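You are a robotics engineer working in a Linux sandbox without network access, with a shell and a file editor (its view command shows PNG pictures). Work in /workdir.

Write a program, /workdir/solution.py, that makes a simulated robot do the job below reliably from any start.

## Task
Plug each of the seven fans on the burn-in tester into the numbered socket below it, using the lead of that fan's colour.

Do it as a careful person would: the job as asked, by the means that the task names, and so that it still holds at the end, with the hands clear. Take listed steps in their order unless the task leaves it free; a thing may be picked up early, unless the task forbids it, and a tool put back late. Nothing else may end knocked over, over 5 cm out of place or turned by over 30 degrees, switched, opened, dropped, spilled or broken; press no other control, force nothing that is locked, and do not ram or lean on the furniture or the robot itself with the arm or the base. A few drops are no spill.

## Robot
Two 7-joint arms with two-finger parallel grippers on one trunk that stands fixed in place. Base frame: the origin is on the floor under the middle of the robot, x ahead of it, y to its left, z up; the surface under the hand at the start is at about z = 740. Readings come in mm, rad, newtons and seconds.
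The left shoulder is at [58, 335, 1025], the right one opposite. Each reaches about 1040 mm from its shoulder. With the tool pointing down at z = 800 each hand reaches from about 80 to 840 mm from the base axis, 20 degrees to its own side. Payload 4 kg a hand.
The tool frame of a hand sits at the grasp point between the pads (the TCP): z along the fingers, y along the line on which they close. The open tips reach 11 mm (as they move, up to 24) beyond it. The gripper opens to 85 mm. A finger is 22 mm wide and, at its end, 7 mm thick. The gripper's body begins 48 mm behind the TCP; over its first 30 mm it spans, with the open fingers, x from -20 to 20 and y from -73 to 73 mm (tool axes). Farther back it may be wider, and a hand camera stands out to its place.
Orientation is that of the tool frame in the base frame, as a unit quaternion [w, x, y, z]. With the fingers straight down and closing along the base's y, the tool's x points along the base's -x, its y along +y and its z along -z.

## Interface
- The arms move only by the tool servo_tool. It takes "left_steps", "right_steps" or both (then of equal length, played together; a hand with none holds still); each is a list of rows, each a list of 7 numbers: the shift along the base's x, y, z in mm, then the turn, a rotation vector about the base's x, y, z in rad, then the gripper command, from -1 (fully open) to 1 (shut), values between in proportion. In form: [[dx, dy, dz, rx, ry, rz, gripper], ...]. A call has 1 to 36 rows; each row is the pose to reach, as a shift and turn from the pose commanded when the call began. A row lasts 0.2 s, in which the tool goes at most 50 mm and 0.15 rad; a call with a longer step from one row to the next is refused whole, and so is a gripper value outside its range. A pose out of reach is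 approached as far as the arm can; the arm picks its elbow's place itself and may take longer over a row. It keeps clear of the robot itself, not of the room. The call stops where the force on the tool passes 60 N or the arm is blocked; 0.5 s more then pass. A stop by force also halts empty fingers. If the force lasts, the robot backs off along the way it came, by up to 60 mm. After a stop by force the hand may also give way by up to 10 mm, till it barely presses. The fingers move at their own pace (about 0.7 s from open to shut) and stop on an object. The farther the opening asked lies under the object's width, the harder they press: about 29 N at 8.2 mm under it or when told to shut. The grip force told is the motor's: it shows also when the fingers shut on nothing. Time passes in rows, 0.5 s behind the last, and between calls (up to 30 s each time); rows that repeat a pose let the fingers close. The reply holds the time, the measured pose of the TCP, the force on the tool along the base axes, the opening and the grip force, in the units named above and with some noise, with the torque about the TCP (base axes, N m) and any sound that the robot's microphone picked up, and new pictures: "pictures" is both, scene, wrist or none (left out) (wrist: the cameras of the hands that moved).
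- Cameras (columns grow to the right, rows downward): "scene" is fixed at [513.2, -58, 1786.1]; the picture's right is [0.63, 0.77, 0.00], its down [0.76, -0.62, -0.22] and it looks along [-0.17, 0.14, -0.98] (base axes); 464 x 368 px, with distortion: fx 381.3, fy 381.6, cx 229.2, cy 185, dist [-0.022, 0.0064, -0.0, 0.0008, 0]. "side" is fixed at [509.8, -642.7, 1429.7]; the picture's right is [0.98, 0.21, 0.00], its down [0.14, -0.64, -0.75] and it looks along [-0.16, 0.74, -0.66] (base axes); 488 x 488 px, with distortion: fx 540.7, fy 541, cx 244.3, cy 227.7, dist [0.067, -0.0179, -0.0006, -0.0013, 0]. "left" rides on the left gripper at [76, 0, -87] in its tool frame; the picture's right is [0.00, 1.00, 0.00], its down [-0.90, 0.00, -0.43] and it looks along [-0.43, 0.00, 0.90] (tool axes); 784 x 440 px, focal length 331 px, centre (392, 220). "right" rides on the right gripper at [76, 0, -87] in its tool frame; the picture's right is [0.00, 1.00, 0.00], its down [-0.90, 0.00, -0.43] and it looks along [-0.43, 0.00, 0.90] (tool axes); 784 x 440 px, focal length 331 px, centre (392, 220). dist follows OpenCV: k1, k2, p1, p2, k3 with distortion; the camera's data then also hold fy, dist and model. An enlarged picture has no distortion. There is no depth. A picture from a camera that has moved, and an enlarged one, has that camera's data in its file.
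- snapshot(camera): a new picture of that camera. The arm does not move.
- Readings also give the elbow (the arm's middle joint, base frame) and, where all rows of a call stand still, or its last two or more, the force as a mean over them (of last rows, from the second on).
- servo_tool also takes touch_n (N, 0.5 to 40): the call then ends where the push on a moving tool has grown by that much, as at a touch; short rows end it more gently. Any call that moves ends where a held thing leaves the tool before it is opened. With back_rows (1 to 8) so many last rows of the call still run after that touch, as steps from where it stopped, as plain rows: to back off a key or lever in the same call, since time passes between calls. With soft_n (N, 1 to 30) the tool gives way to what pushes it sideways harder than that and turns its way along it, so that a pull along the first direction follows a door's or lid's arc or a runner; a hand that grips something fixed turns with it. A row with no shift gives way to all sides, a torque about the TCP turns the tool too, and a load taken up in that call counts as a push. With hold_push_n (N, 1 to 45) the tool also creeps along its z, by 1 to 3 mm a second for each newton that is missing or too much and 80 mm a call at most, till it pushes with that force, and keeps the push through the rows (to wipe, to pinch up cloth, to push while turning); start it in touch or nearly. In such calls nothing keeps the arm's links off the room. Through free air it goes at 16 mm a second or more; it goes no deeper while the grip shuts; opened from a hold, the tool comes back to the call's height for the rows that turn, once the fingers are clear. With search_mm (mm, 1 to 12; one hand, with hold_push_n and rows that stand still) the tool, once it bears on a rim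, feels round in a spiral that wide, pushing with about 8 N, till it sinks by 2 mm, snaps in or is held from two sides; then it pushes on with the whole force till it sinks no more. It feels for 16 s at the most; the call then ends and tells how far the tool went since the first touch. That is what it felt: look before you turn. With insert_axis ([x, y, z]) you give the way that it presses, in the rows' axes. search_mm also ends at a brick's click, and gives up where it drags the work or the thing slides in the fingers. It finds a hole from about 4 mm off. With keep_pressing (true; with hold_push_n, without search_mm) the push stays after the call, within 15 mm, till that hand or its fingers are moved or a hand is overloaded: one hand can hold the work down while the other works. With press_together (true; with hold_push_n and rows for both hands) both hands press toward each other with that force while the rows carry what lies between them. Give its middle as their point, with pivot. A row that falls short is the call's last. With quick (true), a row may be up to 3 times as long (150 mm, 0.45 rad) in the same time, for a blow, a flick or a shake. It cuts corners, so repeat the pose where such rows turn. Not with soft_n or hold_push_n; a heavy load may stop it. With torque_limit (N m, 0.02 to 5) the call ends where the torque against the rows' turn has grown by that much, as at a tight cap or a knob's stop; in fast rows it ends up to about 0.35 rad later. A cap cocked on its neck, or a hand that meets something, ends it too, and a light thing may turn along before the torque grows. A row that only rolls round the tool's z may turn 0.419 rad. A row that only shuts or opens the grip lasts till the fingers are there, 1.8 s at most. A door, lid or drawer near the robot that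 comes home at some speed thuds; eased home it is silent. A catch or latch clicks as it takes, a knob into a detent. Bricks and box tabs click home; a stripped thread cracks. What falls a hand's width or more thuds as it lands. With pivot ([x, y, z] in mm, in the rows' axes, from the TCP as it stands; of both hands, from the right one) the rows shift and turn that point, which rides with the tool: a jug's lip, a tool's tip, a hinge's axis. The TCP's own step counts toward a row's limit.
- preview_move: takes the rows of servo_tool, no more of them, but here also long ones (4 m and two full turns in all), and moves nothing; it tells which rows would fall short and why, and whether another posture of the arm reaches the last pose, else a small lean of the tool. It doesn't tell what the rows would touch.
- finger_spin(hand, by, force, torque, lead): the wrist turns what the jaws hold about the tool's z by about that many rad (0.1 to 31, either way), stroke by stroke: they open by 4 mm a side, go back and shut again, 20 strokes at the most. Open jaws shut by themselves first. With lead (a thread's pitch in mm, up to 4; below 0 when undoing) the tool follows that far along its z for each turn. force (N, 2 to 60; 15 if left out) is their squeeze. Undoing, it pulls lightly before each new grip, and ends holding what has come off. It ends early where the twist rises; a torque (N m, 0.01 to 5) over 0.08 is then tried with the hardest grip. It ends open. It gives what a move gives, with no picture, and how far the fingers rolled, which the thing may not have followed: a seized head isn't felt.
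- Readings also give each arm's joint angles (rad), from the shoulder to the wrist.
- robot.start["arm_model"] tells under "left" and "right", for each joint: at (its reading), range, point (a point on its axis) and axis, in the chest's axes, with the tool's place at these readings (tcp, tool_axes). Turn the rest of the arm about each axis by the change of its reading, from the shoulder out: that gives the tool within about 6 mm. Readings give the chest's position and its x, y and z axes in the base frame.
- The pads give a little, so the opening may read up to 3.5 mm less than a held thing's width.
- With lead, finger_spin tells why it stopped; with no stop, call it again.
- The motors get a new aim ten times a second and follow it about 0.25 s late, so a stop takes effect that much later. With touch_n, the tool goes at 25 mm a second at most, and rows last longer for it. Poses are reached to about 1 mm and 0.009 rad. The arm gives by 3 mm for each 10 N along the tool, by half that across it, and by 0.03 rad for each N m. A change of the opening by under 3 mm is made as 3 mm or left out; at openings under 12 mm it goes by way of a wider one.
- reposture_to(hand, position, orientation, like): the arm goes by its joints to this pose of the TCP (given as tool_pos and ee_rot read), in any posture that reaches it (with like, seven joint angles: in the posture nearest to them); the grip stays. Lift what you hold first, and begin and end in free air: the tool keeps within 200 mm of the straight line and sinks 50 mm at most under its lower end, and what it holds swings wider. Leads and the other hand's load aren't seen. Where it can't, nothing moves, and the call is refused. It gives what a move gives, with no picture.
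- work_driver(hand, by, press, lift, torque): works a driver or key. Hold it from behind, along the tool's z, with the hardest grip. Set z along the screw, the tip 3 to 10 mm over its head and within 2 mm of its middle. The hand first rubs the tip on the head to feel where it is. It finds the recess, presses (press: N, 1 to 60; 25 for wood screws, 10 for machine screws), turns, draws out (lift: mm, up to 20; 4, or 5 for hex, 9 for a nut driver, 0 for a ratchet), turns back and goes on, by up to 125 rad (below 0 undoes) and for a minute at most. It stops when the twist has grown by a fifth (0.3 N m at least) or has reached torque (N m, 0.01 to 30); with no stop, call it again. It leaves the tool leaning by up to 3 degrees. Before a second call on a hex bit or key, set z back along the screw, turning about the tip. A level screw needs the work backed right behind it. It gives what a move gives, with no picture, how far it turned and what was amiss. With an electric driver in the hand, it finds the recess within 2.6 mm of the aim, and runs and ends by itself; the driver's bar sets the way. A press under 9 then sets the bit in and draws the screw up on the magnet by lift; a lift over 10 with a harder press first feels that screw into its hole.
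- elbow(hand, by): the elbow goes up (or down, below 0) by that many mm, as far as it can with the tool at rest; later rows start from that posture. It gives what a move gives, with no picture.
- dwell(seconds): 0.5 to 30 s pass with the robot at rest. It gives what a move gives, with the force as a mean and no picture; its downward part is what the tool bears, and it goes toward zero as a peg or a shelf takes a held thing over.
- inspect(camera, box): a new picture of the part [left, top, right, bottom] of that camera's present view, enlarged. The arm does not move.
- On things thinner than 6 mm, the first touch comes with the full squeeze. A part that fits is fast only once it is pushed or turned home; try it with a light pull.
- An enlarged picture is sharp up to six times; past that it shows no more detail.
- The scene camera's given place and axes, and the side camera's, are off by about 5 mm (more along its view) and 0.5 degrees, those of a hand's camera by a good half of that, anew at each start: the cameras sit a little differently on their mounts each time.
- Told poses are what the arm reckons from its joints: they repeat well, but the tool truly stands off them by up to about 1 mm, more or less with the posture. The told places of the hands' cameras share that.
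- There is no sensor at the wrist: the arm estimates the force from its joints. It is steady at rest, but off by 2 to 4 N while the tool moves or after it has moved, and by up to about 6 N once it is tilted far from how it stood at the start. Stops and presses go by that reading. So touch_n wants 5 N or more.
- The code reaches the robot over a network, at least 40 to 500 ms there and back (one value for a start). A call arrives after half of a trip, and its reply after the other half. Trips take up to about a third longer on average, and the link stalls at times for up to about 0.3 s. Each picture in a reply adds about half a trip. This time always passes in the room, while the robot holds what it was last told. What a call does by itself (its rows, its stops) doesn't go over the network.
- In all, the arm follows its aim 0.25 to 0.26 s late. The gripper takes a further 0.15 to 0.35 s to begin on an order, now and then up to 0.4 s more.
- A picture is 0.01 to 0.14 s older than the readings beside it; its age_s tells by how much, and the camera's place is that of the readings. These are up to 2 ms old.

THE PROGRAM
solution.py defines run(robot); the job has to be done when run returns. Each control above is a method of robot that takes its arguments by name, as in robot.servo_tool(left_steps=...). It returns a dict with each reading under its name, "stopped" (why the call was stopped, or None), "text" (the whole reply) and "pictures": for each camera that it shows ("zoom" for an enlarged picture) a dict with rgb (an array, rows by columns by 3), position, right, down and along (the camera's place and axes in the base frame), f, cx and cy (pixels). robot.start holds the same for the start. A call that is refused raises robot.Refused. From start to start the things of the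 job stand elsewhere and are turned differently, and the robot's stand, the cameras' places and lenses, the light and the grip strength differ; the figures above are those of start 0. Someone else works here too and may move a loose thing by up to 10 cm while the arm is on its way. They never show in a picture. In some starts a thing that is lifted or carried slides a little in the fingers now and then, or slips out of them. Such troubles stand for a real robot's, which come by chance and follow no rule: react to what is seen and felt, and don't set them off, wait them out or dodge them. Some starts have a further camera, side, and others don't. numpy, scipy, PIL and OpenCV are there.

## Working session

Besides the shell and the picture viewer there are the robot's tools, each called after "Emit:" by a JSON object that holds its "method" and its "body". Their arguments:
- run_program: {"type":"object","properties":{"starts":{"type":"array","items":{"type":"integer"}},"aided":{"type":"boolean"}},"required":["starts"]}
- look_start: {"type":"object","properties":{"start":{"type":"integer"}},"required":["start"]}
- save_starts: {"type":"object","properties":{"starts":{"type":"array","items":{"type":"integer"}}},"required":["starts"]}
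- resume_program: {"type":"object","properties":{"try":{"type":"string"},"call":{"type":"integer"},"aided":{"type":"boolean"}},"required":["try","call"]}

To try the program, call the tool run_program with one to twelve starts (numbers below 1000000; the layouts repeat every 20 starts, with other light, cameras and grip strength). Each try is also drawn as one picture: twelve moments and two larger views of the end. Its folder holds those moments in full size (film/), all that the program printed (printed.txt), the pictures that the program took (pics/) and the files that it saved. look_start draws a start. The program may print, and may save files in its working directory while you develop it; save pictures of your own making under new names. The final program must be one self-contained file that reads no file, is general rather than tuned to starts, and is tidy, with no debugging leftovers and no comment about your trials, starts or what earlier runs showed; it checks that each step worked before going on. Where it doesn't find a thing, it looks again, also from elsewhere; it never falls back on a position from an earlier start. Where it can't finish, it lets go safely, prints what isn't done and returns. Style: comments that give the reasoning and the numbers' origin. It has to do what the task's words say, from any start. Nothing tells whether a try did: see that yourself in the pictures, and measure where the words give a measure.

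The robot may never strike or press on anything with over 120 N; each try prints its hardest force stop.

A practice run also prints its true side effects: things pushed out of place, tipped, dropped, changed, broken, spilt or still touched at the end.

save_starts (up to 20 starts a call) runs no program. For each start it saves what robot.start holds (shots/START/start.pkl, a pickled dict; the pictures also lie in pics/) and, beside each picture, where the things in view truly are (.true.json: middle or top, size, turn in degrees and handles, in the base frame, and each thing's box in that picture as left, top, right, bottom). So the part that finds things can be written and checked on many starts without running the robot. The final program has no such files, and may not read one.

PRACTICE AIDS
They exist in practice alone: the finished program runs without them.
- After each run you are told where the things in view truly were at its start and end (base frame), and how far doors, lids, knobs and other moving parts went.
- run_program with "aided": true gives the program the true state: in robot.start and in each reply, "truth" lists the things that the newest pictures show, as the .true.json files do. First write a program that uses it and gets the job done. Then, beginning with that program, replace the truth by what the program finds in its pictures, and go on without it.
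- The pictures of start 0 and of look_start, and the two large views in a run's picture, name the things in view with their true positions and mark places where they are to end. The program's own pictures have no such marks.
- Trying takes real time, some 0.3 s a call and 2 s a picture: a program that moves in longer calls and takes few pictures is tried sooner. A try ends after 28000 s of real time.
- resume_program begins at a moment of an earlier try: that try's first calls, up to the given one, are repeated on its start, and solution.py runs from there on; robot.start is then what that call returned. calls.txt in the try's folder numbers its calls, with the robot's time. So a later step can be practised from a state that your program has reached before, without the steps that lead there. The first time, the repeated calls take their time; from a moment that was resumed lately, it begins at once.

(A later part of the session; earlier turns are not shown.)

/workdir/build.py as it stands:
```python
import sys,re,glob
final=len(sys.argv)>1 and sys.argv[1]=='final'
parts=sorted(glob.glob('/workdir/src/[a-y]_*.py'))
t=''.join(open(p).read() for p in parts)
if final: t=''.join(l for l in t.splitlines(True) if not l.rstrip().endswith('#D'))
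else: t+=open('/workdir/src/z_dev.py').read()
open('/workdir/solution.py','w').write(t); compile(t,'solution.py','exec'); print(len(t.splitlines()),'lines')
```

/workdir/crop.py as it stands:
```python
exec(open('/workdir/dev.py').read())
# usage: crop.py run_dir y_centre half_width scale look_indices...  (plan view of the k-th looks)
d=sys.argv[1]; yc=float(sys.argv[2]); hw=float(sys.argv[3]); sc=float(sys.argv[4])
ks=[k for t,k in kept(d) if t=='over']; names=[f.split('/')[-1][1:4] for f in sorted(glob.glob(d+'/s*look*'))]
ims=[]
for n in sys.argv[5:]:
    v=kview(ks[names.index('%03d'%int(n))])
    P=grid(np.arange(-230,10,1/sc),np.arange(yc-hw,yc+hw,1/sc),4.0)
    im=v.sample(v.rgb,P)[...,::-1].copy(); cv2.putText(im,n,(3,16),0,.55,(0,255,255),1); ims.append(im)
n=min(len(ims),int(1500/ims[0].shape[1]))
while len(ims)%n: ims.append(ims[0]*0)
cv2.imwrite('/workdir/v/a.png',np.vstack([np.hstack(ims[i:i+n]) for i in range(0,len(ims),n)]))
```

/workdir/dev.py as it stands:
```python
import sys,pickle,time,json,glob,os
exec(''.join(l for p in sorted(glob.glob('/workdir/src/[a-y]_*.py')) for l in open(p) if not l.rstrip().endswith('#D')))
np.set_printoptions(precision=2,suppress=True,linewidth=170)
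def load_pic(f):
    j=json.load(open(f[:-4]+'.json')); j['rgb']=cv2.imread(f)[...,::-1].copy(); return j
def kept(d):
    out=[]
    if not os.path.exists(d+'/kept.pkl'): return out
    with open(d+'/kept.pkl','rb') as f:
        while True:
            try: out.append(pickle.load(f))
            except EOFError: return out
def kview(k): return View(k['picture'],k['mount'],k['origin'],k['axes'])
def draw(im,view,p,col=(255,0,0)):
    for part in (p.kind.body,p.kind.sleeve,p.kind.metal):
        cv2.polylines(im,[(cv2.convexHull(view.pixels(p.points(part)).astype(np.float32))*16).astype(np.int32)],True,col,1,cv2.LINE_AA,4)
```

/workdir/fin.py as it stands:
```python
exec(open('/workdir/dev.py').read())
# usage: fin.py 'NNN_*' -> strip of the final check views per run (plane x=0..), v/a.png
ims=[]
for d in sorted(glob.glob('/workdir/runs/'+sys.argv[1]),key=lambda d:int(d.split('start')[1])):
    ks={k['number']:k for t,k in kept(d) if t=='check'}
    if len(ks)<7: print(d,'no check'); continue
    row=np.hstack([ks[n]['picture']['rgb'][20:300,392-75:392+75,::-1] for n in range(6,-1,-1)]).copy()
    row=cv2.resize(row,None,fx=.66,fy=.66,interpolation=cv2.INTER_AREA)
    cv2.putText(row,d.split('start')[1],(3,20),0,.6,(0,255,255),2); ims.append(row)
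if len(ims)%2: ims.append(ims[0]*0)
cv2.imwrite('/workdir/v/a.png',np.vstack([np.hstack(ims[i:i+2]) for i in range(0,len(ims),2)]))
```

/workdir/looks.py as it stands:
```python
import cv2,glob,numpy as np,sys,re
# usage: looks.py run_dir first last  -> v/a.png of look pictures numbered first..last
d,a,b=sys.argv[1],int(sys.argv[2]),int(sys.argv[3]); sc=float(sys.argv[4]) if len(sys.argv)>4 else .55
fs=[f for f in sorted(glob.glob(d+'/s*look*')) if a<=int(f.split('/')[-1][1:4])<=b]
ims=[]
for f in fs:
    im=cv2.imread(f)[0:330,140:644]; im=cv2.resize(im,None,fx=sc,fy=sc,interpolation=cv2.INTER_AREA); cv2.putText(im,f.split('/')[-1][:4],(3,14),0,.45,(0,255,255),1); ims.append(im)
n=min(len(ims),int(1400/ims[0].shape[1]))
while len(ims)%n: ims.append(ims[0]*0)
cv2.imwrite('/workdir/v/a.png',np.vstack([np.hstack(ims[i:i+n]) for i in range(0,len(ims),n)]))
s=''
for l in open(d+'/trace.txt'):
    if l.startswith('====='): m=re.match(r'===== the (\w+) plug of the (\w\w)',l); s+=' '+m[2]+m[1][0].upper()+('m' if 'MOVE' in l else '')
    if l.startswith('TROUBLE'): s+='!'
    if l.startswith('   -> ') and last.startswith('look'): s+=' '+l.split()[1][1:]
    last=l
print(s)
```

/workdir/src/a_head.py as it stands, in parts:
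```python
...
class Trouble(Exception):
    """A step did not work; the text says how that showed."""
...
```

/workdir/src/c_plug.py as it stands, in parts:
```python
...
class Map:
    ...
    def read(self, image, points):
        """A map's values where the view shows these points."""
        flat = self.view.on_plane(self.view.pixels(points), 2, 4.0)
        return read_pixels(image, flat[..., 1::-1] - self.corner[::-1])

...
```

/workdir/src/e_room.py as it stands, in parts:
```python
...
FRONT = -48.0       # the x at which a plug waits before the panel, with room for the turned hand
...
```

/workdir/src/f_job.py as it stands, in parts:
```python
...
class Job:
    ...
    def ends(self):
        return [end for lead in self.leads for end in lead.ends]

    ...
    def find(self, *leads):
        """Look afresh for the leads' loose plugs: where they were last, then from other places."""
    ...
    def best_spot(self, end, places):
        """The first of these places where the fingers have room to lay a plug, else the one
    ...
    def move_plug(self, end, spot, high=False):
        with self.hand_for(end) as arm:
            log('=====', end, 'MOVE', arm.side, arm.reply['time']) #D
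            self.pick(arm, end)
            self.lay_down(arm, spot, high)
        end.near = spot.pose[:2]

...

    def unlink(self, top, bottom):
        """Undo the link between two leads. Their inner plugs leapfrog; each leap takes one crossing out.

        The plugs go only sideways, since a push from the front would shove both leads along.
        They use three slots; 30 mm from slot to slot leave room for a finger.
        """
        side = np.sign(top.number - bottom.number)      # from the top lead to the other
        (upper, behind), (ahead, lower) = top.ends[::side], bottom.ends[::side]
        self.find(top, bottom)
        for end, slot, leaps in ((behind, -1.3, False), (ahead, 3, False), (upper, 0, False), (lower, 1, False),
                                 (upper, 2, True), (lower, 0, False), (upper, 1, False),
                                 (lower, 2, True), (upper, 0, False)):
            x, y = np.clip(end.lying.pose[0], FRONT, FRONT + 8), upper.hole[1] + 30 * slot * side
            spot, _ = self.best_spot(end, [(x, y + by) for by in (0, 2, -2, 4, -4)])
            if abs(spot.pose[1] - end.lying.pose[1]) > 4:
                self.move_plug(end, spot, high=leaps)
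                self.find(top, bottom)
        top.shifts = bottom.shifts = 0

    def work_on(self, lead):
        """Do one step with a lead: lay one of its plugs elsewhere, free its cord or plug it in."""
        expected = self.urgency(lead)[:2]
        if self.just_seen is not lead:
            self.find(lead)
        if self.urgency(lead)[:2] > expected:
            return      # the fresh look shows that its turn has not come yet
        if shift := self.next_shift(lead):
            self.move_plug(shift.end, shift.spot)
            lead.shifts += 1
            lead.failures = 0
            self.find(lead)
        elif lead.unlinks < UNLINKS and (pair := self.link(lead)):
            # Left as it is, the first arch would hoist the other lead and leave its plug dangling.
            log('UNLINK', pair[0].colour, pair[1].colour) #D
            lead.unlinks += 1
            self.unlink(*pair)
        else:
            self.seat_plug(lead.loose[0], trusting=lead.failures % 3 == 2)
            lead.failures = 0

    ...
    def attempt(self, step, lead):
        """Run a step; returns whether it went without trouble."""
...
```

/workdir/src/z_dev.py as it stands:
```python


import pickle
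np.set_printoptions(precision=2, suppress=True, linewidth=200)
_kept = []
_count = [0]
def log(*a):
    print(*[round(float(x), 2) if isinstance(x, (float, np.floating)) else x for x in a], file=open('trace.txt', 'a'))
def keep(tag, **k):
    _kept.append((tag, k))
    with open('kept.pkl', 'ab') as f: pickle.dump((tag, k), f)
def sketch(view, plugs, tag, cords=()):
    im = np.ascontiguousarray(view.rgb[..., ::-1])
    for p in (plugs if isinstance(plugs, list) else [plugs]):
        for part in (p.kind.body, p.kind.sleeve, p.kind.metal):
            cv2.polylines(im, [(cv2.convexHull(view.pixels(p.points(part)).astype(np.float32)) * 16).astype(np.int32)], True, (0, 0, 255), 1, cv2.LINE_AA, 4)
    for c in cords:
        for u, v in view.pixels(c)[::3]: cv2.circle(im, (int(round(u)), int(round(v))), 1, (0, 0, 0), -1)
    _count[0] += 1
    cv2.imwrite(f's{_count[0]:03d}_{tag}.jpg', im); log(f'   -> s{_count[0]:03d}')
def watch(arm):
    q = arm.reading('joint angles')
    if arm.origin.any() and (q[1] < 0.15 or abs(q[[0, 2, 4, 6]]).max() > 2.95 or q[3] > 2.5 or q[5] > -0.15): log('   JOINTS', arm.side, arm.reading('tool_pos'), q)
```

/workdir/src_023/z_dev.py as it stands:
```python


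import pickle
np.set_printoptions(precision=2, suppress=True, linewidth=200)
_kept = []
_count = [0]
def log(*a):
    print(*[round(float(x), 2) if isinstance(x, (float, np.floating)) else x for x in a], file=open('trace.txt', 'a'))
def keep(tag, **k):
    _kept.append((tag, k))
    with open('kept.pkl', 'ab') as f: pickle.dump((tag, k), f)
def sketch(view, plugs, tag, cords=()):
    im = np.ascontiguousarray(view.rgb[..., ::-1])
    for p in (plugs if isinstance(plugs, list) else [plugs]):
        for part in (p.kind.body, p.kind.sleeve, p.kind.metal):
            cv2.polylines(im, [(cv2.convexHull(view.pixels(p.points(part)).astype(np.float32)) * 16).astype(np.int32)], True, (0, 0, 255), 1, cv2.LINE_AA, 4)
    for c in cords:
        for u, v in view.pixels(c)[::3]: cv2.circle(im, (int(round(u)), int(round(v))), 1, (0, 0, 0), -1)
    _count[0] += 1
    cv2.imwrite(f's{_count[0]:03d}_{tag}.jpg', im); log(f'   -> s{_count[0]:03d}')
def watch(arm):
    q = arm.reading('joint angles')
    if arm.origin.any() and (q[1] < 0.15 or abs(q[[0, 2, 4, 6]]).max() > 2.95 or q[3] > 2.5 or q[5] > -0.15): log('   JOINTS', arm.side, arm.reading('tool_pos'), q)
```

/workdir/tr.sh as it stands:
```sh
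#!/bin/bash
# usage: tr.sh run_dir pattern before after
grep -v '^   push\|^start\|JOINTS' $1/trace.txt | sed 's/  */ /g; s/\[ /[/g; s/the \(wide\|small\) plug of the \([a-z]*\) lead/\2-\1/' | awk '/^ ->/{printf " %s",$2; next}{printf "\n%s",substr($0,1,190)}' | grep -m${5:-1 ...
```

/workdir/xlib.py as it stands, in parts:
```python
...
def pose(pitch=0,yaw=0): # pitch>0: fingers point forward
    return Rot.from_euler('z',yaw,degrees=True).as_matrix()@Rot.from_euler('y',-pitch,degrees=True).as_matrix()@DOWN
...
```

Emit:
{"method": "run_program", "body": {"starts": [30,35]}}

```text
start 30: the program ran to its end; ended at 1277 s after 668 calls; force stops 0; side effects: none; picture: runs/026_start30/film.png
truly, at the start (base frame, mm): test lead middle [408.0, 381.0, 742.0]; wide plug middle [483.0, 403.0, 744.0], turned -89.0 degrees; small plug middle [484.0, 363.0, 744.0], turned -89.0 degrees; test lead middle [454.0, 258.0, 742.0]; wide plug middle [519.0, 304.0, 744.0], turned -70.0 degrees; small plug middle [532.0, 267.0, 744.0], turned -70.0 degrees; test lead middle [410.0, 192.0, 742.0]; wide plug middle [481.0, 227.0, 744.0], turned -79.0 degrees; small plug middle [488.0, 187.0, 744.0], turned -79.0 degrees; test lead middle [422.0, 115.0, 742.0]; wide plug middle [495.0, 145.0, 744.0], turned -83.0 degrees; small plug middle [500.0, 105.0, 744.0], turned -83.0 degrees; test lead middle [397.0, 42.0, 744.0]; wide plug middle [473.0, 70.0, 744.0], turned -85.0 degrees; small plug middle [474.0, 30.0, 744.0], turned -84.0 degrees; test lead middle [395.0, -5.0, 743.0]
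truly, at the end (base frame, mm): test lead middle [530.0, 352.0, 798.0]; wide plug middle [574.0, 390.0, 770.0], turned -90.0 degrees; small plug middle [624.0, 350.0, 822.0], turned -90.0 degrees; test lead middle [530.0, 272.0, 798.0]; wide plug middle [574.0, 310.0, 770.0], turned -90.0 degrees; small plug middle [624.0, 270.0, 822.0], turned -90.0 degrees; test lead middle [529.0, 192.0, 798.0]; wide plug middle [574.0, 230.0, 770.0], turned -90.0 degrees; small plug middle [624.0, 190.0, 822.0], turned -90.0 degrees; test lead middle [530.0, 112.0, 797.0]; wide plug middle [574.0, 150.0, 770.0], turned -90.0 degrees; small plug middle [624.0, 110.0, 822.0], turned -90.0 degrees; test lead middle [529.0, 32.0, 798.0]; wide plug middle [574.0, 70.0, 770.0], turned -90.0 degrees; small plug middle [624.0, 30.0, 822.0], turned -90.0 degrees; test lead middle [530.0, -47.0, 799.0]
All seven fans are plugged in.

start 35: the program ran to its end; ended at 1038 s after 579 calls; force stops 0; side effects: none; picture: runs/026_start35/film.png
truly, at the start (base frame, mm): test lead middle [431.0, 300.0, 742.0]; wide plug middle [508.0, 281.0, 744.0], turned -119.0 degrees; small plug middle [488.0, 246.0, 744.0], turned -119.0 degrees; test lead middle [399.0, 156.0, 742.0]; wide plug middle [478.0, 164.0, 744.0], turned -99.0 degrees; small plug middle [471.0, 124.0, 744.0], turned -99.0 degrees; test lead middle [390.0, 33.0, 744.0]; wide plug middle [454.0, 82.0, 744.0], turned -66.0 degrees; small plug middle [466.0, 45.0, 744.0], turned -68.0 degrees; test lead middle [393.0, -19.0, 744.0]; wide plug middle [468.0, 0.0, 745.0], turned -90.0 degrees; small plug middle [470.0, -39.0, 744.0], turned -91.0 degrees; test lead middle [419.0, -82.0, 742.0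]; wide plug middle [498.0, -86.0, 744.0], turned -107.0 degrees; small plug middle [486.0, -124.0, 744.0], turned -107.0 degrees; test lead middle [389.0, -190.0, 742.0]
truly, at the end (base frame, mm): test lead middle [480.0, 202.0, 797.0]; wide plug middle [524.0, 240.0, 770.0], turned -90.0 degrees; small plug middle [574.0, 200.0, 822.0], turned -90.0 degrees; test lead middle [480.0, 122.0, 798.0]; wide plug middle [524.0, 160.0, 770.0], turned -90.0 degrees; small plug middle [574.0, 120.0, 822.0], turned -90.0 degrees; test lead middle [479.0, 42.0, 797.0]; wide plug middle [524.0, 80.0, 770.0], turned -90.0 degrees; small plug middle [574.0, 40.0, 822.0], turned -90.0 degrees; test lead middle [480.0, -37.0, 797.0]; wide plug middle [524.0, 0.0, 770.0], turned -90.0 degrees; small plug middle [574.0, -40.0, 822.0], turned -90.0 degrees; test lead middle [479.0, -117.0, 798.0]; wide plug middle [524.0, -80.0, 770.0], turned -90.0 degrees; small plug middle [574.0, -120.0, 822.0], turned -90.0 degrees; test lead middle [480.0, -198.0, 797.0]
All seven fans are plugged in.
```

```bash
cd /workdir && for s in 30 35; do ./tr.sh runs/026_start$s UNLINK 0 75 | grep '^grip\|^=====\|^link\|touched' | awk '/^=====/{printf "\n%s %s",$2,$3;next}/^grip/{printf " g%s room %s %s",$2,$(NF-1),$NF;next}{printf " | %s",substr($0,1,90)}' | head -12; python looks.py runs/026_start$s 0 1 >v/seq$s; done; cat v/seq30 v/seq35; grep -A70 UNLINK runs/026_start30/trace.txt | grep -A1 '^look' | grep -o 's0[0-9]*' | tr '\n' ' '
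```

```text
purple-wide MOVE g0 room 9.34 16.96
purple-small MOVE g0 room 6.98 16.04
white-wide MOVE g0 room 1.82 17.05
purple-small MOVE g11 room -0.17 2.2
white-wide MOVE g1 room -0.13 16.88
purple-small MOVE g0 room 4.11 15.31
white-wide MOVE g1 room 0.56 15.3
purple-small MOVE g0 room 3.61 15.81 | link ('purple', array([], dtype=float64)) ('white', array([], dtype=float64))
white-wide right g0 room 7.02 15.66 | link ('green', array([-143., -143., -144., -144., -145., -145., -146., -146., -147., -147.
purple-wide left g0 room 5.1 16.33 | link ('yellow', array([], dtype=float64)) ('green', array([], dtype=float64))
green-wide left g0 room 13.12 17.88
yellow-wide MOVE g0 room 13.51 16.54
yellow-small MOVE g0 room 9.25 15.55
green-wide MOVE g0 room 3.49 6.37
yellow-small MOVE g1 room 1.52 15.59
green-wide MOVE g11 room 0.69 2.47
yellow-small MOVE g0 room 4.3 15.54
green-wide MOVE g11 room 0.41 2.4
yellow-small MOVE g0 room 8.06 14.65
yellow-wide MOVE g0 room 3.37 14.93 | link ('yellow', array([], dtype=float64)) ('green', array([], dtype=float64))
green-wide right g0 room 8.69 15.9 | link ('blue', array([], dtype=float64)) ('yellow', array([], dtype=float64))
yellow-wide left g0 room 9.68 17.48 | link ('pink', array([], dtype=float64)) ('blue', array([], dtype=float64))
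 001 002 003 004 piSm 006 piWm 008 piSm 010 011 yeSm 013 014 grSm 016 017 puSm 019 020 whWm 022 whSm 024 025 puWm 027 puSm 029 030 whWm 032 whSm 034 035 orWm 037 orSm 039 040 yeWm 042 yeSm 044 045 blSm 047 048 orW 051 052 puWm 054 puSm 056 whWm 058 puSm 060 whWm 062 puSm 064 whWm 066 067 puSm 069 070 whW 073 puW 076 grW 079 yeW 082 blW 085 piW 088 piS 091 blS 094 yeS 097 grS 100 puS 103 whS 106 orS
 001 002 003 004 piSm 006 piWm 008 009 blSm 011 012 yeSm 014 015 grSm 017 018 puSm 020 021 whSm 023 024 orWm 026 orSm 028 orW 031 whW 034 puW 037 038 yeWm 040 yeSm 042 grWm 044 yeSm 046 grWm 048 yeSm 050 grWm 052 053 yeSm 055 yeWm 057 058 grW 061 yeW 064 blW 067 piW 070 piS 073 blS 076 yeS 079 grS 082 puS 085 whS 088 orS
s052 s054 s056 s058 s060 s062 s064 s066 s067 s069 s070 
```

```bash
cd /workdir && python crop.py runs/026_start30 -135 85 1.1 54 56 58 60 62 64 66 70; cp v/a.png v/b.png;  python crop.py runs/026_start35 25 85 1.1 40 42 44 46 48 50 52 58; python -c "
import cv2,numpy as np
cv2.imwrite('/workdir/v/a.png',np.vstack([cv2.imread('/workdir/v/b.png'),cv2.imread('/workdir/v/a.png')]))"; ./tr.sh runs/026_start30 UNLINK 0 56 | grep '^look\|^lay' | cut -c1-170 | sed 's/\(pi\|bl\|or\|ye\|gr\)[WS]([^)]*) *//g; s/,q[0-9.]*//g'; ./tr.sh runs/026_start35 UNLINK 0 56 | grep '^look\|^lay'| cut -c1-170| sed 's/\(pi\|bl\|or\|pu\|wh\)[WS]([^)]*) *//g; s/,q[0-9.]*//g'
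```

```text
look right -90 -138.84 puW(-52,-2,10) puS(-45,2,15) whW(-46,1,-12) whS(-48,4,-5) s052
lay [-48. -72.] 0.0
look right -90 -136.24 puW(-47,6,9) puS(-44,1,16) whW(-45,1,-14) whS(-48,4,-10) s054
lay [-43.91 -126. ] 0.0
look right -90 -138.43 puW(-47,6,10) puS(-43,-7,3) whW(-47,0,-18) whS(-48,5,-11) s056
lay [-46.92 -102. ] 0.0
look right -90 -124.49 puW(-47,6,10) puS(-43,-7,5) whW(-43,57,3) whS(-47,6,-19) s058
lay [-42.69 -160. ] 0.0
look right -90 -132.57 puW(-47,5,15) puS(-42,-41,-5) whW(-42,57,4) whS(-47,6,-19) s060
lay [-42.4 -128. ] 0.0
look right -90 -139.28 puW(-47,5,15) puS(-42,-41,-5) whW(-42,31,-3) whS(-47,6,-20) s062
lay [-41.86 -102. ] 0.0
look right -90 -124.88 puW(-48,7,2) puS(-42,17,3) whW(-41,30,-3) whS(-47,6,-20) s064
lay [-41.12 -160. ] 0.0
look right -90 -132.45 puW(-49,8,1) puS(-43,17,3) whW(-41,-1,-4) whS(-49,5,-8) s066
look left -90 -87.63 puW(-48,7,2) puS(-42,17,3) whW(-41,-2,-4) whS(-48,5,-7) s067
lay [-48. -116.] 0.0
look left -90 -94.28 puW(-48,7,2) puS(-48,3,-0) whW(-41,-2,-4) whS(-48,4,-8) s069
look right -90 -178.79 puW(-48,8,2) puS(-48,4,-0) whW(-41,-1,-4) whS(-48,5,-6) s070
look right -90 23.63 yeW(-80,4,15) yeS(-49,3,8) grW(-63,3,-11) grS(-49,4,-3) s038
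lay [-48. 90.] 0.0
look right -90 25.15 yeW(-49,8,10) yeS(-45,3,14) grW(-62,3,-16) grS(-54,6,-11) s040
lay [-44.68 34. ] 0.0
look right -90 22.76 yeW(-49,9,12) yeS(-44,-7,2) grW(-62,4,-18) grS(-54,7,-12) s042
lay [-48. 60.] 0.0
look right -90 37.22 yeW(-49,10,11) yeS(-43,-8,3) grW(-47,59,0) grS(-52,9,-28) s044
lay [-43.36 2. ] 0.0
look right -90 30.19 yeW(-48,10,17) yeS(-43,-38,-6) grW(-46,60,1) grS(-52,10,-28) s046
lay [-46.11 34. ] 0.0
look right -90 24.02 yeW(-45,11,22) yeS(-44,-38,-6) grW(-45,34,-3) grS(-53,11,-26) s048
lay [-43.64 60. ] 0.0
look right -90 38.87 yeW(-47,13,5) yeS(-43,19,4) grW(-45,32,-5) grS(-53,10,-26) s050
lay [-44.72 4. ] 0.0
look right -90 31.4 yeW(-47,14,5) yeS(-43,19,4) grW(-44,5,-6) grS(-54,9,-13) s052
look left -90 76.38 yeW(-48,13,4) yeS(-43,18,4) grW(-44,4,-7) grS(-55,8,-14) s053
lay [-48. 44.] 0.0
look left -90 68.45 yeW(-48,13,4) yeS(-48,3,-0) grW(-45,4,-7) grS(-55,8,-13) s055
lay [-48. 80.] 0.0
look left -90 61.58 yeW(-48,-1,-1) yeS(-48,3,-0) grW(-45,4,-6) grS(-55,8,-13) s057
```

View /workdir/v/a.png

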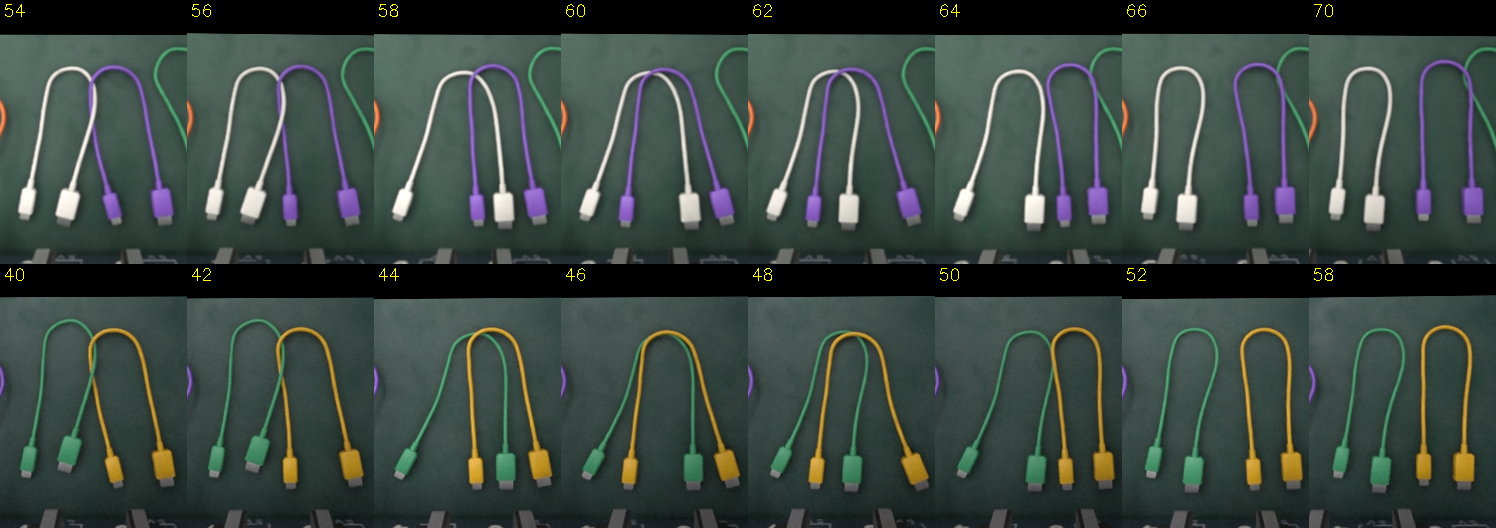

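```bash
cd /workdir && python - <<'E'
p='src/f_job.py'
t=open(p).read()
a=t.index('    def unlink(self'); b=t.index('    def work_on(self')
t=t[:a]+'''    def unlink(self, top, bottom):
        """Undo the link between two leads. Their inner plugs leapfrog; each leap takes one crossing out.

        The plugs go only sideways, since a push from the front would shove both leads along.
        The outer plugs make room for three slots, 33 mm apart; a finger needs 27.
        """
        def put(end, ys, leap=False):
            def step(_):
                if self.just_seen is not top:
                    self.find(top, bottom)
                x, y = end.lying.pose[:2]
                spot, _ = self.best_spot(end, product([np.clip(x, FRONT, FRONT + 8)], ys))
                if abs(spot.pose[1] - y) > 3:
                    self.move_plug(end, spot, high=leap)
                    self.find(top, bottom)

            if not any(self.attempt(step, self.leads[end.number]) for _ in range(3)):
                raise Trouble("its cord could not be freed")

        side = np.sign(top.number - bottom.number)      # from the top lead to the other
        (upper, behind), (ahead, lower) = top.ends[::side], bottom.ends[::side]
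        put(behind, behind.hole[1] - side * np.array([6, 3, 0]))
        put(ahead, ahead.hole[1] + side * np.array([8, 5, 2]))
        slots = np.linspace(behind.lying.pose[1], ahead.lying.pose[1], 5)[1:-1, None]
        put(upper, slots[0])
        put(lower, slots[1])
        put(upper, slots[2], leap=True)
        put(lower, slots[0])
        put(upper, slots[1])
        put(lower, slots[2], leap=True)
        put(upper, [upper.hole[1]])
        top.shifts = bottom.shifts = 0

'''+t[b:]
open(p,'w').write(t)
E
python build.py
```

```text
1338 lines
```

Emit:
{"method": "run_program", "body": {"starts": [21,24,25,26,29,33,34,37,50,55]}}

```text
start 21: the program ran to its end; ended at 955 s after 493 calls; force stops 0; side effects: none; picture: runs/027_start21/film.png
truly, at the start (base frame, mm): test lead middle [295.0, 238.0, 743.0]; wide plug middle [375.0, 239.0, 744.0], turned -106.0 degrees; small plug middle [360.0, 193.0, 745.0], turned -108.0 degrees; test lead middle [356.0, 188.0, 742.0]; wide plug middle [434.0, 202.0, 744.0], turned -95.0 degrees; small plug middle [430.0, 162.0, 744.0], turned -94.0 degrees; test lead middle [321.0, 61.0, 742.0]; wide plug middle [395.0, 88.0, 744.0], turned -84.0 degrees; small plug middle [399.0, 48.0, 744.0], turned -84.0 degrees; test lead middle [363.0, -26.0, 742.0]; wide plug middle [438.0, -3.0, 744.0], turned -88.0 degrees; small plug middle [439.0, -43.0, 744.0], turned -88.0 degrees; test lead middle [306.0, -105.0, 742.0]; wide plug middle [381.0, -79.0, 744.0], turned -86.0 degrees; small plug middle [384.0, -119.0, 744.0], turned -86.0 degrees; test lead middle [351.0, -175.0, 742.0]
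truly, at the end (base frame, mm): test lead middle [430.0, 202.0, 798.0]; wide plug middle [474.0, 240.0, 770.0], turned -90.0 degrees; small plug middle [524.0, 200.0, 822.0], turned -90.0 degrees; test lead middle [430.0, 122.0, 797.0]; wide plug middle [474.0, 160.0, 770.0], turned -90.0 degrees; small plug middle [524.0, 120.0, 822.0], turned -90.0 degrees; test lead middle [429.0, 42.0, 797.0]; wide plug middle [474.0, 80.0, 770.0], turned -90.0 degrees; small plug middle [524.0, 40.0, 822.0], turned -90.0 degrees; test lead middle [430.0, -37.0, 797.0]; wide plug middle [474.0, 0.0, 770.0], turned -90.0 degrees; small plug middle [524.0, -40.0, 822.0], turned -90.0 degrees; test lead middle [429.0, -117.0, 797.0]; wide plug middle [474.0, -80.0, 770.0], turned -90.0 degrees; small plug middle [524.0, -120.0, 822.0], turned -90.0 degrees; test lead middle [430.0, -198.0, 797.0]
All seven fans are plugged in.

start 24: the program ran to its end; ended at 867 s after 452 calls; force stops 0; side effects: none; picture: runs/027_start24/film.png
truly, at the start (base frame, mm): test lead middle [322.0, 402.0, 742.0]; wide plug middle [400.0, 396.0, 744.0], turned -109.0 degrees; small plug middle [387.0, 358.0, 744.0], turned -109.0 degrees; test lead middle [283.0, 247.0, 742.0]; wide plug middle [361.0, 261.0, 744.0], turned -95.0 degrees; small plug middle [357.0, 221.0, 744.0], turned -95.0 degrees; test lead middle [319.0, 170.0, 742.0]; wide plug middle [397.0, 186.0, 744.0], turned -93.0 degrees; small plug middle [394.0, 146.0, 744.0], turned -93.0 degrees; test lead middle [317.0, 50.0, 742.0]; wide plug middle [377.0, 95.0, 744.0], turned -60.0 degrees; small plug middle [397.0, 60.0, 744.0], turned -60.0 degrees; test lead middle [290.0, -5.0, 743.0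]; wide plug middle [363.0, 14.0, 744.0], turned -84.0 degrees; small plug middle [366.0, -26.0, 744.0], turned -84.0 degrees; test lead middle [222.0, -41.0, 742.0]
truly, at the end (base frame, mm): test lead middle [380.0, 302.0, 798.0]; wide plug middle [424.0, 340.0, 770.0], turned -90.0 degrees; small plug middle [474.0, 300.0, 822.0], turned -90.0 degrees; test lead middle [380.0, 222.0, 797.0]; wide plug middle [424.0, 260.0, 770.0], turned -90.0 degrees; small plug middle [474.0, 220.0, 822.0], turned -90.0 degrees; test lead middle [379.0, 143.0, 797.0]; wide plug middle [424.0, 180.0, 770.0], turned -90.0 degrees; small plug middle [474.0, 140.0, 822.0], turned -90.0 degrees; test lead middle [377.0, 73.0, 799.0]; wide plug middle [424.0, 100.0, 770.0], turned -90.0 degrees; small plug middle [474.0, 60.0, 822.0], turned -90.0 degrees; test lead middle [377.0, -9.0, 797.0]; wide plug middle [424.0, 20.0, 770.0], turned -90.0 degrees; small plug middle [474.0, -20.0, 822.0], turned -90.0 degrees; test lead middle [380.0, -98.0, 797.0]
All seven fans are plugged in.

start 25: the program ran to its end; ended at 910 s after 468 calls; force stops 0; side effects: none; picture: runs/027_start25/film.png
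truly, at the start (base frame, mm): test lead middle [365.0, 226.0, 742.0]; wide plug middle [441.0, 244.0, 744.0], turned -92.0 degrees; small plug middle [440.0, 204.0, 744.0], turned -92.0 degrees; test lead middle [310.0, 92.0, 742.0]; wide plug middle [388.0, 106.0, 744.0], turned -95.0 degrees; small plug middle [384.0, 67.0, 744.0], turned -95.0 degrees; test lead middle [411.0, 69.0, 742.0]; wide plug middle [489.0, 82.0, 744.0], turned -95.0 degrees; small plug middle [485.0, 42.0, 744.0], turned -95.0 degrees; test lead middle [390.0, -24.0, 742.0]; wide plug middle [466.0, -1.0, 744.0], turned -89.0 degrees; small plug middle [467.0, -41.0, 744.0], turned -89.0 degrees; test lead middle [391.0, -108.0, 742.0]; wide plug middle [467.0, -84.0, 744.0], turned -87.0 degrees; small plug middle [469.0, -124.0, 744.0], turned -87.0 degrees; test lead middle [396.0, -177.0, 742.0]
truly, at the end (base frame, mm): test lead middle [480.0, 202.0, 797.0]; wide plug middle [524.0, 240.0, 770.0], turned -90.0 degrees; small plug middle [574.0, 200.0, 822.0], turned -90.0 degrees; test lead middle [480.0, 122.0, 797.0]; wide plug middle [524.0, 160.0, 770.0], turned -90.0 degrees; small plug middle [574.0, 120.0, 822.0], turned -90.0 degrees; test lead middle [479.0, 42.0, 797.0]; wide plug middle [524.0, 80.0, 770.0], turned -90.0 degrees; small plug middle [574.0, 40.0, 822.0], turned -90.0 degrees; test lead middle [480.0, -37.0, 798.0]; wide plug middle [524.0, 0.0, 770.0], turned -90.0 degrees; small plug middle [574.0, -39.0, 822.0], turned -90.0 degrees; test lead middle [479.0, -117.0, 797.0]; wide plug middle [524.0, -80.0, 770.0], turned -90.0 degrees; small plug middle [574.0, -120.0, 822.0], turned -90.0 degrees; test lead middle [480.0, -198.0, 797.0]
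All seven fans are plugged in.

start 26: the program ran to its end; ended at 886 s after 558 calls; force stops 0; side effects: none; picture: runs/027_start26/film.png
truly, at the start (base frame, mm): test lead middle [331.0, 259.0, 742.0]; wide plug middle [404.0, 289.0, 744.0], turned -83.0 degrees; small plug middle [409.0, 249.0, 744.0], turned -83.0 degrees; test lead middle [357.0, 167.0, 742.0]; wide plug middle [426.0, 206.0, 744.0], turned -76.0 degrees; small plug middle [436.0, 167.0, 744.0], turned -76.0 degrees; test lead middle [423.0, 102.0, 742.0]; wide plug middle [494.0, 138.0, 744.0], turned -78.0 degrees; small plug middle [502.0, 99.0, 744.0], turned -78.0 degrees; test lead middle [354.0, 43.0, 743.0]; wide plug middle [430.0, 63.0, 744.0], turned -91.0 degrees; small plug middle [430.0, 22.0, 745.0], turned -91.0 degrees; test lead middle [425.0, 26.0, 742.0]; wide plug middle [501.0, 47.0, 744.0], turned -89.0 degrees; small plug middle [501.0, 7.0, 744.0], turned -89.0 degrees; test lead middle [396.0, -165.0, 742.0]
truly, at the end (base frame, mm): test lead middle [480.0, 252.0, 797.0]; wide plug middle [524.0, 290.0, 770.0], turned -90.0 degrees; small plug middle [574.0, 250.0, 822.0], turned -90.0 degrees; test lead middle [480.0, 172.0, 797.0]; wide plug middle [524.0, 210.0, 770.0], turned -90.0 degrees; small plug middle [574.0, 170.0, 822.0], turned -90.0 degrees; test lead middle [479.0, 92.0, 797.0]; wide plug middle [524.0, 130.0, 770.0], turned -90.0 degrees; small plug middle [574.0, 90.0, 822.0], turned -90.0 degrees; test lead middle [480.0, 13.0, 797.0]; wide plug middle [524.0, 50.0, 770.0], turned -90.0 degrees; small plug middle [574.0, 10.0, 822.0], turned -90.0 degrees; test lead middle [479.0, -65.0, 796.0]; wide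 plug middle [524.0, -30.0, 770.0], turned -90.0 degrees; small plug middle [574.0, -70.0, 822.0], turned -90.0 degrees; test lead middle [480.0, -147.0, 797.0]
Trouble with the blue lead: it did not snap in.
All seven fans are plugged in.

start 29: the program ran to its end; ended at 939 s after 491 calls; force stops 0; side effects: none; picture: runs/027_start29/film.png
truly, at the start (base frame, mm): test lead middle [379.0, 298.0, 742.0]; wide plug middle [445.0, 345.0, 744.0], turned -69.0 degrees; small plug middle [455.0, 305.0, 744.0], turned -69.0 degrees; test lead middle [348.0, 245.0, 743.0]; wide plug middle [426.0, 241.0, 745.0], turned -108.0 degrees; small plug middle [415.0, 207.0, 744.0], turned -104.0 degrees; test lead middle [442.0, 200.0, 742.0]; wide plug middle [495.0, 262.0, 744.0], turned -81.0 degrees; small plug middle [501.0, 222.0, 744.0], turned -81.0 degrees; test lead middle [394.0, 79.0, 742.0]; wide plug middle [471.0, 96.0, 744.0], turned -93.0 degrees; small plug middle [469.0, 56.0, 744.0], turned -93.0 degrees; test lead middle [421.0, -2.0, 742.0]; wide plug middle [499.0, 13.0, 744.0], turned -94.0 degrees; small plug middle [496.0, -27.0, 744.0], turned -93.0 degrees; test lead middle [355.0, -73.0, 742.0]
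truly, at the end (base frame, mm): test lead middle [480.0, 302.0, 797.0]; wide plug middle [524.0, 340.0, 770.0], turned -90.0 degrees; small plug middle [574.0, 300.0, 822.0], turned -90.0 degrees; test lead middle [480.0, 222.0, 797.0]; wide plug middle [524.0, 260.0, 770.0], turned -90.0 degrees; small plug middle [574.0, 220.0, 822.0], turned -90.0 degrees; test lead middle [498.0, 122.0, 795.0]; wide plug middle [524.0, 180.0, 770.0], turned -90.0 degrees; small plug middle [574.0, 140.0, 822.0], turned -90.0 degrees; test lead middle [480.0, 62.0, 798.0]; wide plug middle [524.0, 100.0, 770.0], turned -90.0 degrees; small plug middle [574.0, 60.0, 822.0], turned -90.0 degrees; test lead middle [479.0, -17.0, 797.0]; wide plug middle [524.0, 20.0, 770.0], turned -90.0 degrees; small plug middle [574.0, -20.0, 822.0], turned -90.0 degrees; test lead middle [480.0, -98.0, 797.0]
All seven fans are plugged in.

start 33: the program ran to its end; ended at 809 s after 537 calls; force stops 0; side effects: none; picture: runs/027_start33/film.png
truly, at the start (base frame, mm): test lead middle [412.0, 372.0, 742.0]; wide plug middle [490.0, 359.0, 744.0], turned -115.0 degrees; small plug middle [473.0, 323.0, 744.0], turned -115.0 degrees; test lead middle [461.0, 292.0, 742.0]; wide plug middle [539.0, 301.0, 744.0], turned -98.0 degrees; small plug middle [533.0, 262.0, 744.0], turned -98.0 degrees; test lead middle [464.0, 185.0, 742.0]; wide plug middle [540.0, 203.0, 744.0], turned -91.0 degrees; small plug middle [540.0, 163.0, 744.0], turned -91.0 degrees; test lead middle [407.0, 95.0, 742.0]; wide plug middle [482.0, 120.0, 744.0], turned -87.0 degrees; small plug middle [484.0, 80.0, 744.0], turned -87.0 degrees; test lead middle [442.0, 9.0, 742.0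]; wide plug middle [516.0, 35.0, 744.0], turned -85.0 degrees; small plug middle [519.0, -5.0, 744.0], turned -85.0 degrees; test lead middle [452.0, -93.0, 742.0]
truly, at the end (base frame, mm): test lead middle [530.0, 302.0, 798.0]; wide plug middle [574.0, 340.0, 770.0], turned -90.0 degrees; small plug middle [624.0, 300.0, 822.0], turned -90.0 degrees; test lead middle [530.0, 222.0, 797.0]; wide plug middle [574.0, 260.0, 770.0], turned -90.0 degrees; small plug middle [624.0, 220.0, 822.0], turned -90.0 degrees; test lead middle [529.0, 142.0, 798.0]; wide plug middle [574.0, 180.0, 770.0], turned -90.0 degrees; small plug middle [624.0, 140.0, 822.0], turned -90.0 degrees; test lead middle [530.0, 62.0, 797.0]; wide plug middle [574.0, 100.0, 770.0], turned -90.0 degrees; small plug middle [624.0, 60.0, 822.0], turned -90.0 degrees; test lead middle [529.0, -17.0, 797.0]; wide plug middle [574.0, 20.0, 770.0], turned -90.0 degrees; small plug middle [624.0, -20.0, 822.0], turned -90.0 degrees; test lead middle [528.0, -84.0, 801.0]
All seven fans are plugged in.

start 34: the program ran to its end; ended at 1029 s after 649 calls; force stops 0; side effects: none; picture: runs/027_start34/film.png
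truly, at the start (base frame, mm): test lead middle [288.0, 398.0, 742.0]; wide plug middle [366.0, 389.0, 744.0], turned -112.0 degrees; small plug middle [351.0, 352.0, 744.0], turned -112.0 degrees; test lead middle [362.0, 318.0, 742.0]; wide plug middle [442.0, 322.0, 744.0], turned -105.0 degrees; small plug middle [431.0, 284.0, 744.0], turned -105.0 degrees; test lead middle [342.0, 226.0, 742.0]; wide plug middle [419.0, 241.0, 744.0], turned -93.0 degrees; small plug middle [417.0, 201.0, 744.0], turned -93.0 degrees; test lead middle [331.0, 131.0, 742.0]; wide plug middle [407.0, 150.0, 744.0], turned -91.0 degrees; small plug middle [406.0, 110.0, 744.0], turned -91.0 degrees; test lead middle [304.0, 37.0, 742.0]; wide plug middle [374.0, 73.0, 744.0], turned -77.0 degrees; small plug middle [382.0, 34.0, 744.0], turned -77.0 degrees; test lead middle [343.0, -32.0, 742.0]
truly, at the end (base frame, mm): test lead middle [430.0, 352.0, 797.0]; wide plug middle [474.0, 390.0, 770.0], turned -90.0 degrees; small plug middle [524.0, 350.0, 822.0], turned -90.0 degrees; test lead middle [431.0, 269.0, 797.0]; wide plug middle [474.0, 310.0, 770.0], turned -90.0 degrees; small plug middle [524.0, 270.0, 822.0], turned -90.0 degrees; test lead middle [429.0, 193.0, 797.0]; wide plug middle [474.0, 230.0, 770.0], turned -90.0 degrees; small plug middle [524.0, 190.0, 822.0], turned -90.0 degrees; test lead middle [430.0, 112.0, 797.0]; wide plug middle [474.0, 150.0, 770.0], turned -90.0 degrees; small plug middle [524.0, 110.0, 822.0], turned -90.0 degrees; test lead middle [429.0, 32.0, 797.0]; wide plug middle [474.0, 70.0, 770.0], turned -90.0 degrees; small plug middle [524.0, 30.0, 822.0], turned -90.0 degrees; test lead middle [428.0, -38.0, 795.0]
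Trouble with the orange lead: the fingers met something on their way down.
Trouble with the white lead: it did not snap in.
Trouble with the white lead: it did not snap in.
Trouble with the white lead: it did not snap in.
All seven fans are plugged in.

start 37: the program ran to its end; ended at 909 s after 517 calls; force stops 0; side effects: none; picture: runs/027_start37/film.png
truly, at the start (base frame, mm): test lead middle [428.0, 340.0, 742.0]; wide plug middle [507.0, 336.0, 744.0], turned -108.0 degrees; small plug middle [494.0, 298.0, 744.0], turned -108.0 degrees; test lead middle [418.0, 156.0, 742.0]; wide plug middle [473.0, 213.0, 744.0], turned -60.0 degrees; small plug middle [494.0, 178.0, 744.0], turned -59.0 degrees; test lead middle [397.0, 131.0, 744.0]; wide plug middle [476.0, 129.0, 745.0], turned -106.0 degrees; small plug middle [465.0, 90.0, 744.0], turned -109.0 degrees; test lead middle [385.0, 14.0, 742.0]; wide plug middle [458.0, 42.0, 744.0], turned -84.0 degrees; small plug middle [462.0, 3.0, 744.0], turned -84.0 degrees; test lead middle [421.0, -41.0, 742.0]; wide plug middle [500.0, -35.0, 744.0], turned -100.0 degrees; small plug middle [492.0, -74.0, 744.0], turned -100.0 degrees; test lead middle [361.0, -133.0, 742.0]
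truly, at the end (base frame, mm): test lead middle [480.0, 252.0, 797.0]; wide plug middle [524.0, 290.0, 770.0], turned -90.0 degrees; small plug middle [574.0, 250.0, 822.0], turned -90.0 degrees; test lead middle [480.0, 172.0, 797.0]; wide plug middle [524.0, 210.0, 770.0], turned -90.0 degrees; small plug middle [574.0, 170.0, 822.0], turned -90.0 degrees; test lead middle [479.0, 92.0, 797.0]; wide plug middle [524.0, 130.0, 770.0], turned -90.0 degrees; small plug middle [574.0, 90.0, 822.0], turned -90.0 degrees; test lead middle [480.0, 13.0, 798.0]; wide plug middle [524.0, 50.0, 770.0], turned -90.0 degrees; small plug middle [574.0, 10.0, 822.0], turned -90.0 degrees; test lead middle [479.0, -67.0, 797.0]; wide plug middle [524.0, -30.0, 770.0], turned -90.0 degrees; small plug middle [574.0, -70.0, 822.0], turned -90.0 degrees; test lead middle [480.0, -147.0, 798.0]
Trouble with the blue lead: there was no room for a firm grip.
Trouble with the blue lead: the fingers shut to 0.0 mm.
All seven fans are plugged in.

start 50: the program ran to its end; ended at 1360 s after 695 calls; force stops 0; side effects: none; picture: runs/027_start50/film.png
truly, at the start (base frame, mm): test lead middle [408.0, 381.0, 742.0]; wide plug middle [483.0, 403.0, 744.0], turned -89.0 degrees; small plug middle [484.0, 363.0, 744.0], turned -89.0 degrees; test lead middle [454.0, 258.0, 742.0]; wide plug middle [519.0, 304.0, 744.0], turned -70.0 degrees; small plug middle [532.0, 267.0, 744.0], turned -70.0 degrees; test lead middle [410.0, 192.0, 742.0]; wide plug middle [481.0, 227.0, 744.0], turned -79.0 degrees; small plug middle [488.0, 187.0, 744.0], turned -79.0 degrees; test lead middle [422.0, 115.0, 742.0]; wide plug middle [495.0, 145.0, 744.0],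 turned -83.0 degrees; small plug middle [500.0, 105.0, 744.0], turned -83.0 degrees; test lead middle [397.0, 42.0, 744.0]; wide plug middle [473.0, 70.0, 744.0], turned -85.0 degrees; small plug middle [474.0, 30.0, 744.0], turned -84.0 degrees; test lead middle [395.0, -5.0, 743.0]
truly, at the end (base frame, mm): test lead middle [530.0, 352.0, 798.0]; wide plug middle [574.0, 390.0, 770.0], turned -90.0 degrees; small plug middle [624.0, 350.0, 822.0], turned -90.0 degrees; test lead middle [530.0, 272.0, 798.0]; wide plug middle [574.0, 310.0, 770.0], turned -90.0 degrees; small plug middle [624.0, 270.0, 822.0], turned -90.0 degrees; test lead middle [529.0, 192.0, 797.0]; wide plug middle [574.0, 230.0, 770.0], turned -90.0 degrees; small plug middle [624.0, 190.0, 822.0], turned -90.0 degrees; test lead middle [530.0, 112.0, 797.0]; wide plug middle [574.0, 150.0, 770.0], turned -90.0 degrees; small plug middle [624.0, 110.0, 822.0], turned -90.0 degrees; test lead middle [529.0, 32.0, 797.0]; wide plug middle [574.0, 70.0, 770.0], turned -90.0 degrees; small plug middle [624.0, 30.0, 822.0], turned -90.0 degrees; test lead middle [530.0, -48.0, 798.0]
All seven fans are plugged in.

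start 55: the program ran to its end; ended at 941 s after 576 calls; force stops 0; side effects: none; picture: runs/027_start55/film.png
truly, at the start (base frame, mm): test lead middle [431.0, 300.0, 742.0]; wide plug middle [507.0, 281.0, 744.0], turned -119.0 degrees; small plug middle [488.0, 246.0, 744.0], turned -119.0 degrees; test lead middle [399.0, 156.0, 742.0]; wide plug middle [478.0, 164.0, 744.0], turned -99.0 degrees; small plug middle [471.0, 124.0, 744.0], turned -99.0 degrees; test lead middle [390.0, 33.0, 744.0]; wide plug middle [454.0, 82.0, 744.0], turned -66.0 degrees; small plug middle [466.0, 46.0, 744.0], turned -68.0 degrees; test lead middle [393.0, -19.0, 744.0]; wide plug middle [468.0, 0.0, 745.0], turned -90.0 degrees; small plug middle [470.0, -39.0, 744.0], turned -91.0 degrees; test lead middle [419.0, -82.0, 742.0]; wide plug middle [498.0, -85.0, 744.0], turned -107.0 degrees; small plug middle [486.0, -124.0, 744.0], turned -107.0 degrees; test lead middle [389.0, -190.0, 742.0]
truly, at the end (base frame, mm): test lead middle [480.0, 202.0, 797.0]; wide plug middle [524.0, 240.0, 770.0], turned -90.0 degrees; small plug middle [574.0, 200.0, 822.0], turned -90.0 degrees; test lead middle [480.0, 122.0, 797.0]; wide plug middle [524.0, 160.0, 770.0], turned -90.0 degrees; small plug middle [574.0, 120.0, 822.0], turned -90.0 degrees; test lead middle [479.0, 42.0, 797.0]; wide plug middle [524.0, 80.0, 770.0], turned -90.0 degrees; small plug middle [574.0, 40.0, 822.0], turned -90.0 degrees; test lead middle [480.0, -37.0, 797.0]; wide plug middle [524.0, 0.0, 770.0], turned -90.0 degrees; small plug middle [574.0, -40.0, 822.0], turned -90.0 degrees; test lead middle [480.0, -117.0, 797.0]; wide plug middle [524.0, -80.0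, 770.0], turned -90.0 degrees; small plug middle [574.0, -120.0, 822.0], turned -90.0 degrees; test lead middle [480.0, -197.0, 797.0]
All seven fans are plugged in.
```

```bash
cd /workdir; cp -r src src_027; python fin.py '027_*'; grep -c UNLINK runs/027_*/trace.txt | tr '\n' ' '; for s in 34 26; do grep -B14 'did not snap' runs/027_start$s/trace.txt | grep -v '^look\|^   ->\|^link' | sed 's/  */ /g' | awk '/^ push/{printf " %s:%s/%s",$2,$3,$(NF-3);next}{printf "\n%s",substr($0,1,110)}'; done
```

```text
runs/027_start21/trace.txt:0 runs/027_start24/trace.txt:0 runs/027_start25/trace.txt:0 runs/027_start26/trace.txt:0 runs/027_start29/trace.txt:0 runs/027_start33/trace.txt:0 runs/027_start34/trace.txt:0 runs/027_start37/trace.txt:0 runs/027_start50/trace.txt:1 runs/027_start55/trace.txt:1 
grip 0 [-3. -0. 21.54] [-0.13 -0. 0.02] 21.5 True 8.69 15.29
shut 12.3 [ 0.11 -1.52 0.83] [-2.62 -3.28 3.7 ]
held 0.67 [ 0.07 0.41 0.45 -0. -0.01 0.01] 7.0:[/-2.66 10.0:[/-3.33 13.0:[/-4.6 16.0:[/-6.06 19.0:[2.8/-7.14 22.0:[/-7.5 25.0:[/-8.59
rest False [-4.2 -0.38 0.06 0. 0. 0. ] [ 0.19 -0.9 -0.9 ]
failed the small plug of the white lead None
lay [ -48. -196.] 0.0
TROUBLE white it did not snap in
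--
grip 0 [-3. -0. 21.87] [-0.17 -0. 0.04] 21.5 True 11.7 16.25
shut 12.3 [ 0.61 -1.27 0.93] [ 0.08 -2.5 4.3 ]
held 0.61 [-0.07 0.34 0.13 -0. 0.01 -0. ] 7.19:[2.5/-2.94 10.19:[2.6/-3.41 13.19:[2.8/-5.17 16.19:[2.9/-6.05 19.19:[/-6.93 22.19:[/-6.41 25.19:[/-6.08
rest False [-4.39 0.51 0.58 0. 0. 0. ] [-0.99 1.31 -1.2 ]
failed the small plug of the white lead None
lay [ -48. -196.] 0.0
TROUBLE white it did not snap in
--
grip 0 [-3. -0. 21.85] [-0.16 -0. 0.04] 21.5 True 11.35 15.46
shut 12.3 [0.84 0.41 1.02] [2.2 0.59 1.9 ]
held 0.61 [ 0.03 0.16 0.61 0. -0. 0.01] 8.22:[/-1.35 11.22:[/-1.12 14.22:[/-3.47 17.22:[/-4.15 20.22:[/-4.13 23.22:[/-3.99
rest False [-5.82 0.19 0.15 -0. -0. -0. ] [-0.7 -0.4 2. ]
failed the small plug of the white lead None
lay [ -48. -196.] 0.0
TROUBLE white it did not snap in
shut 16.8 [-0.01 -0.56 0.5 ] [-0.3 -0. 0.3]
held 1.0 [ 0.03 1.07 0.28 -0. -0.01 0. ] 9.38:[/1.49 12.38:[12.1/[-3.1 15.38:[12.2/0.69 18.38:[13./1.59 21.38:[13.9/1.09 24.38:[14./1.68 27.38:[14./2.27 30.38:[14./2.77
rest False [ 2.17 0.02 0.78 -0.01 -0. -0. ] [-3.6 -0. -1.4]
failed the wide plug of the blue lead None
lay [-48. 160.] 0.0
TROUBLE blue it did not snap in
```

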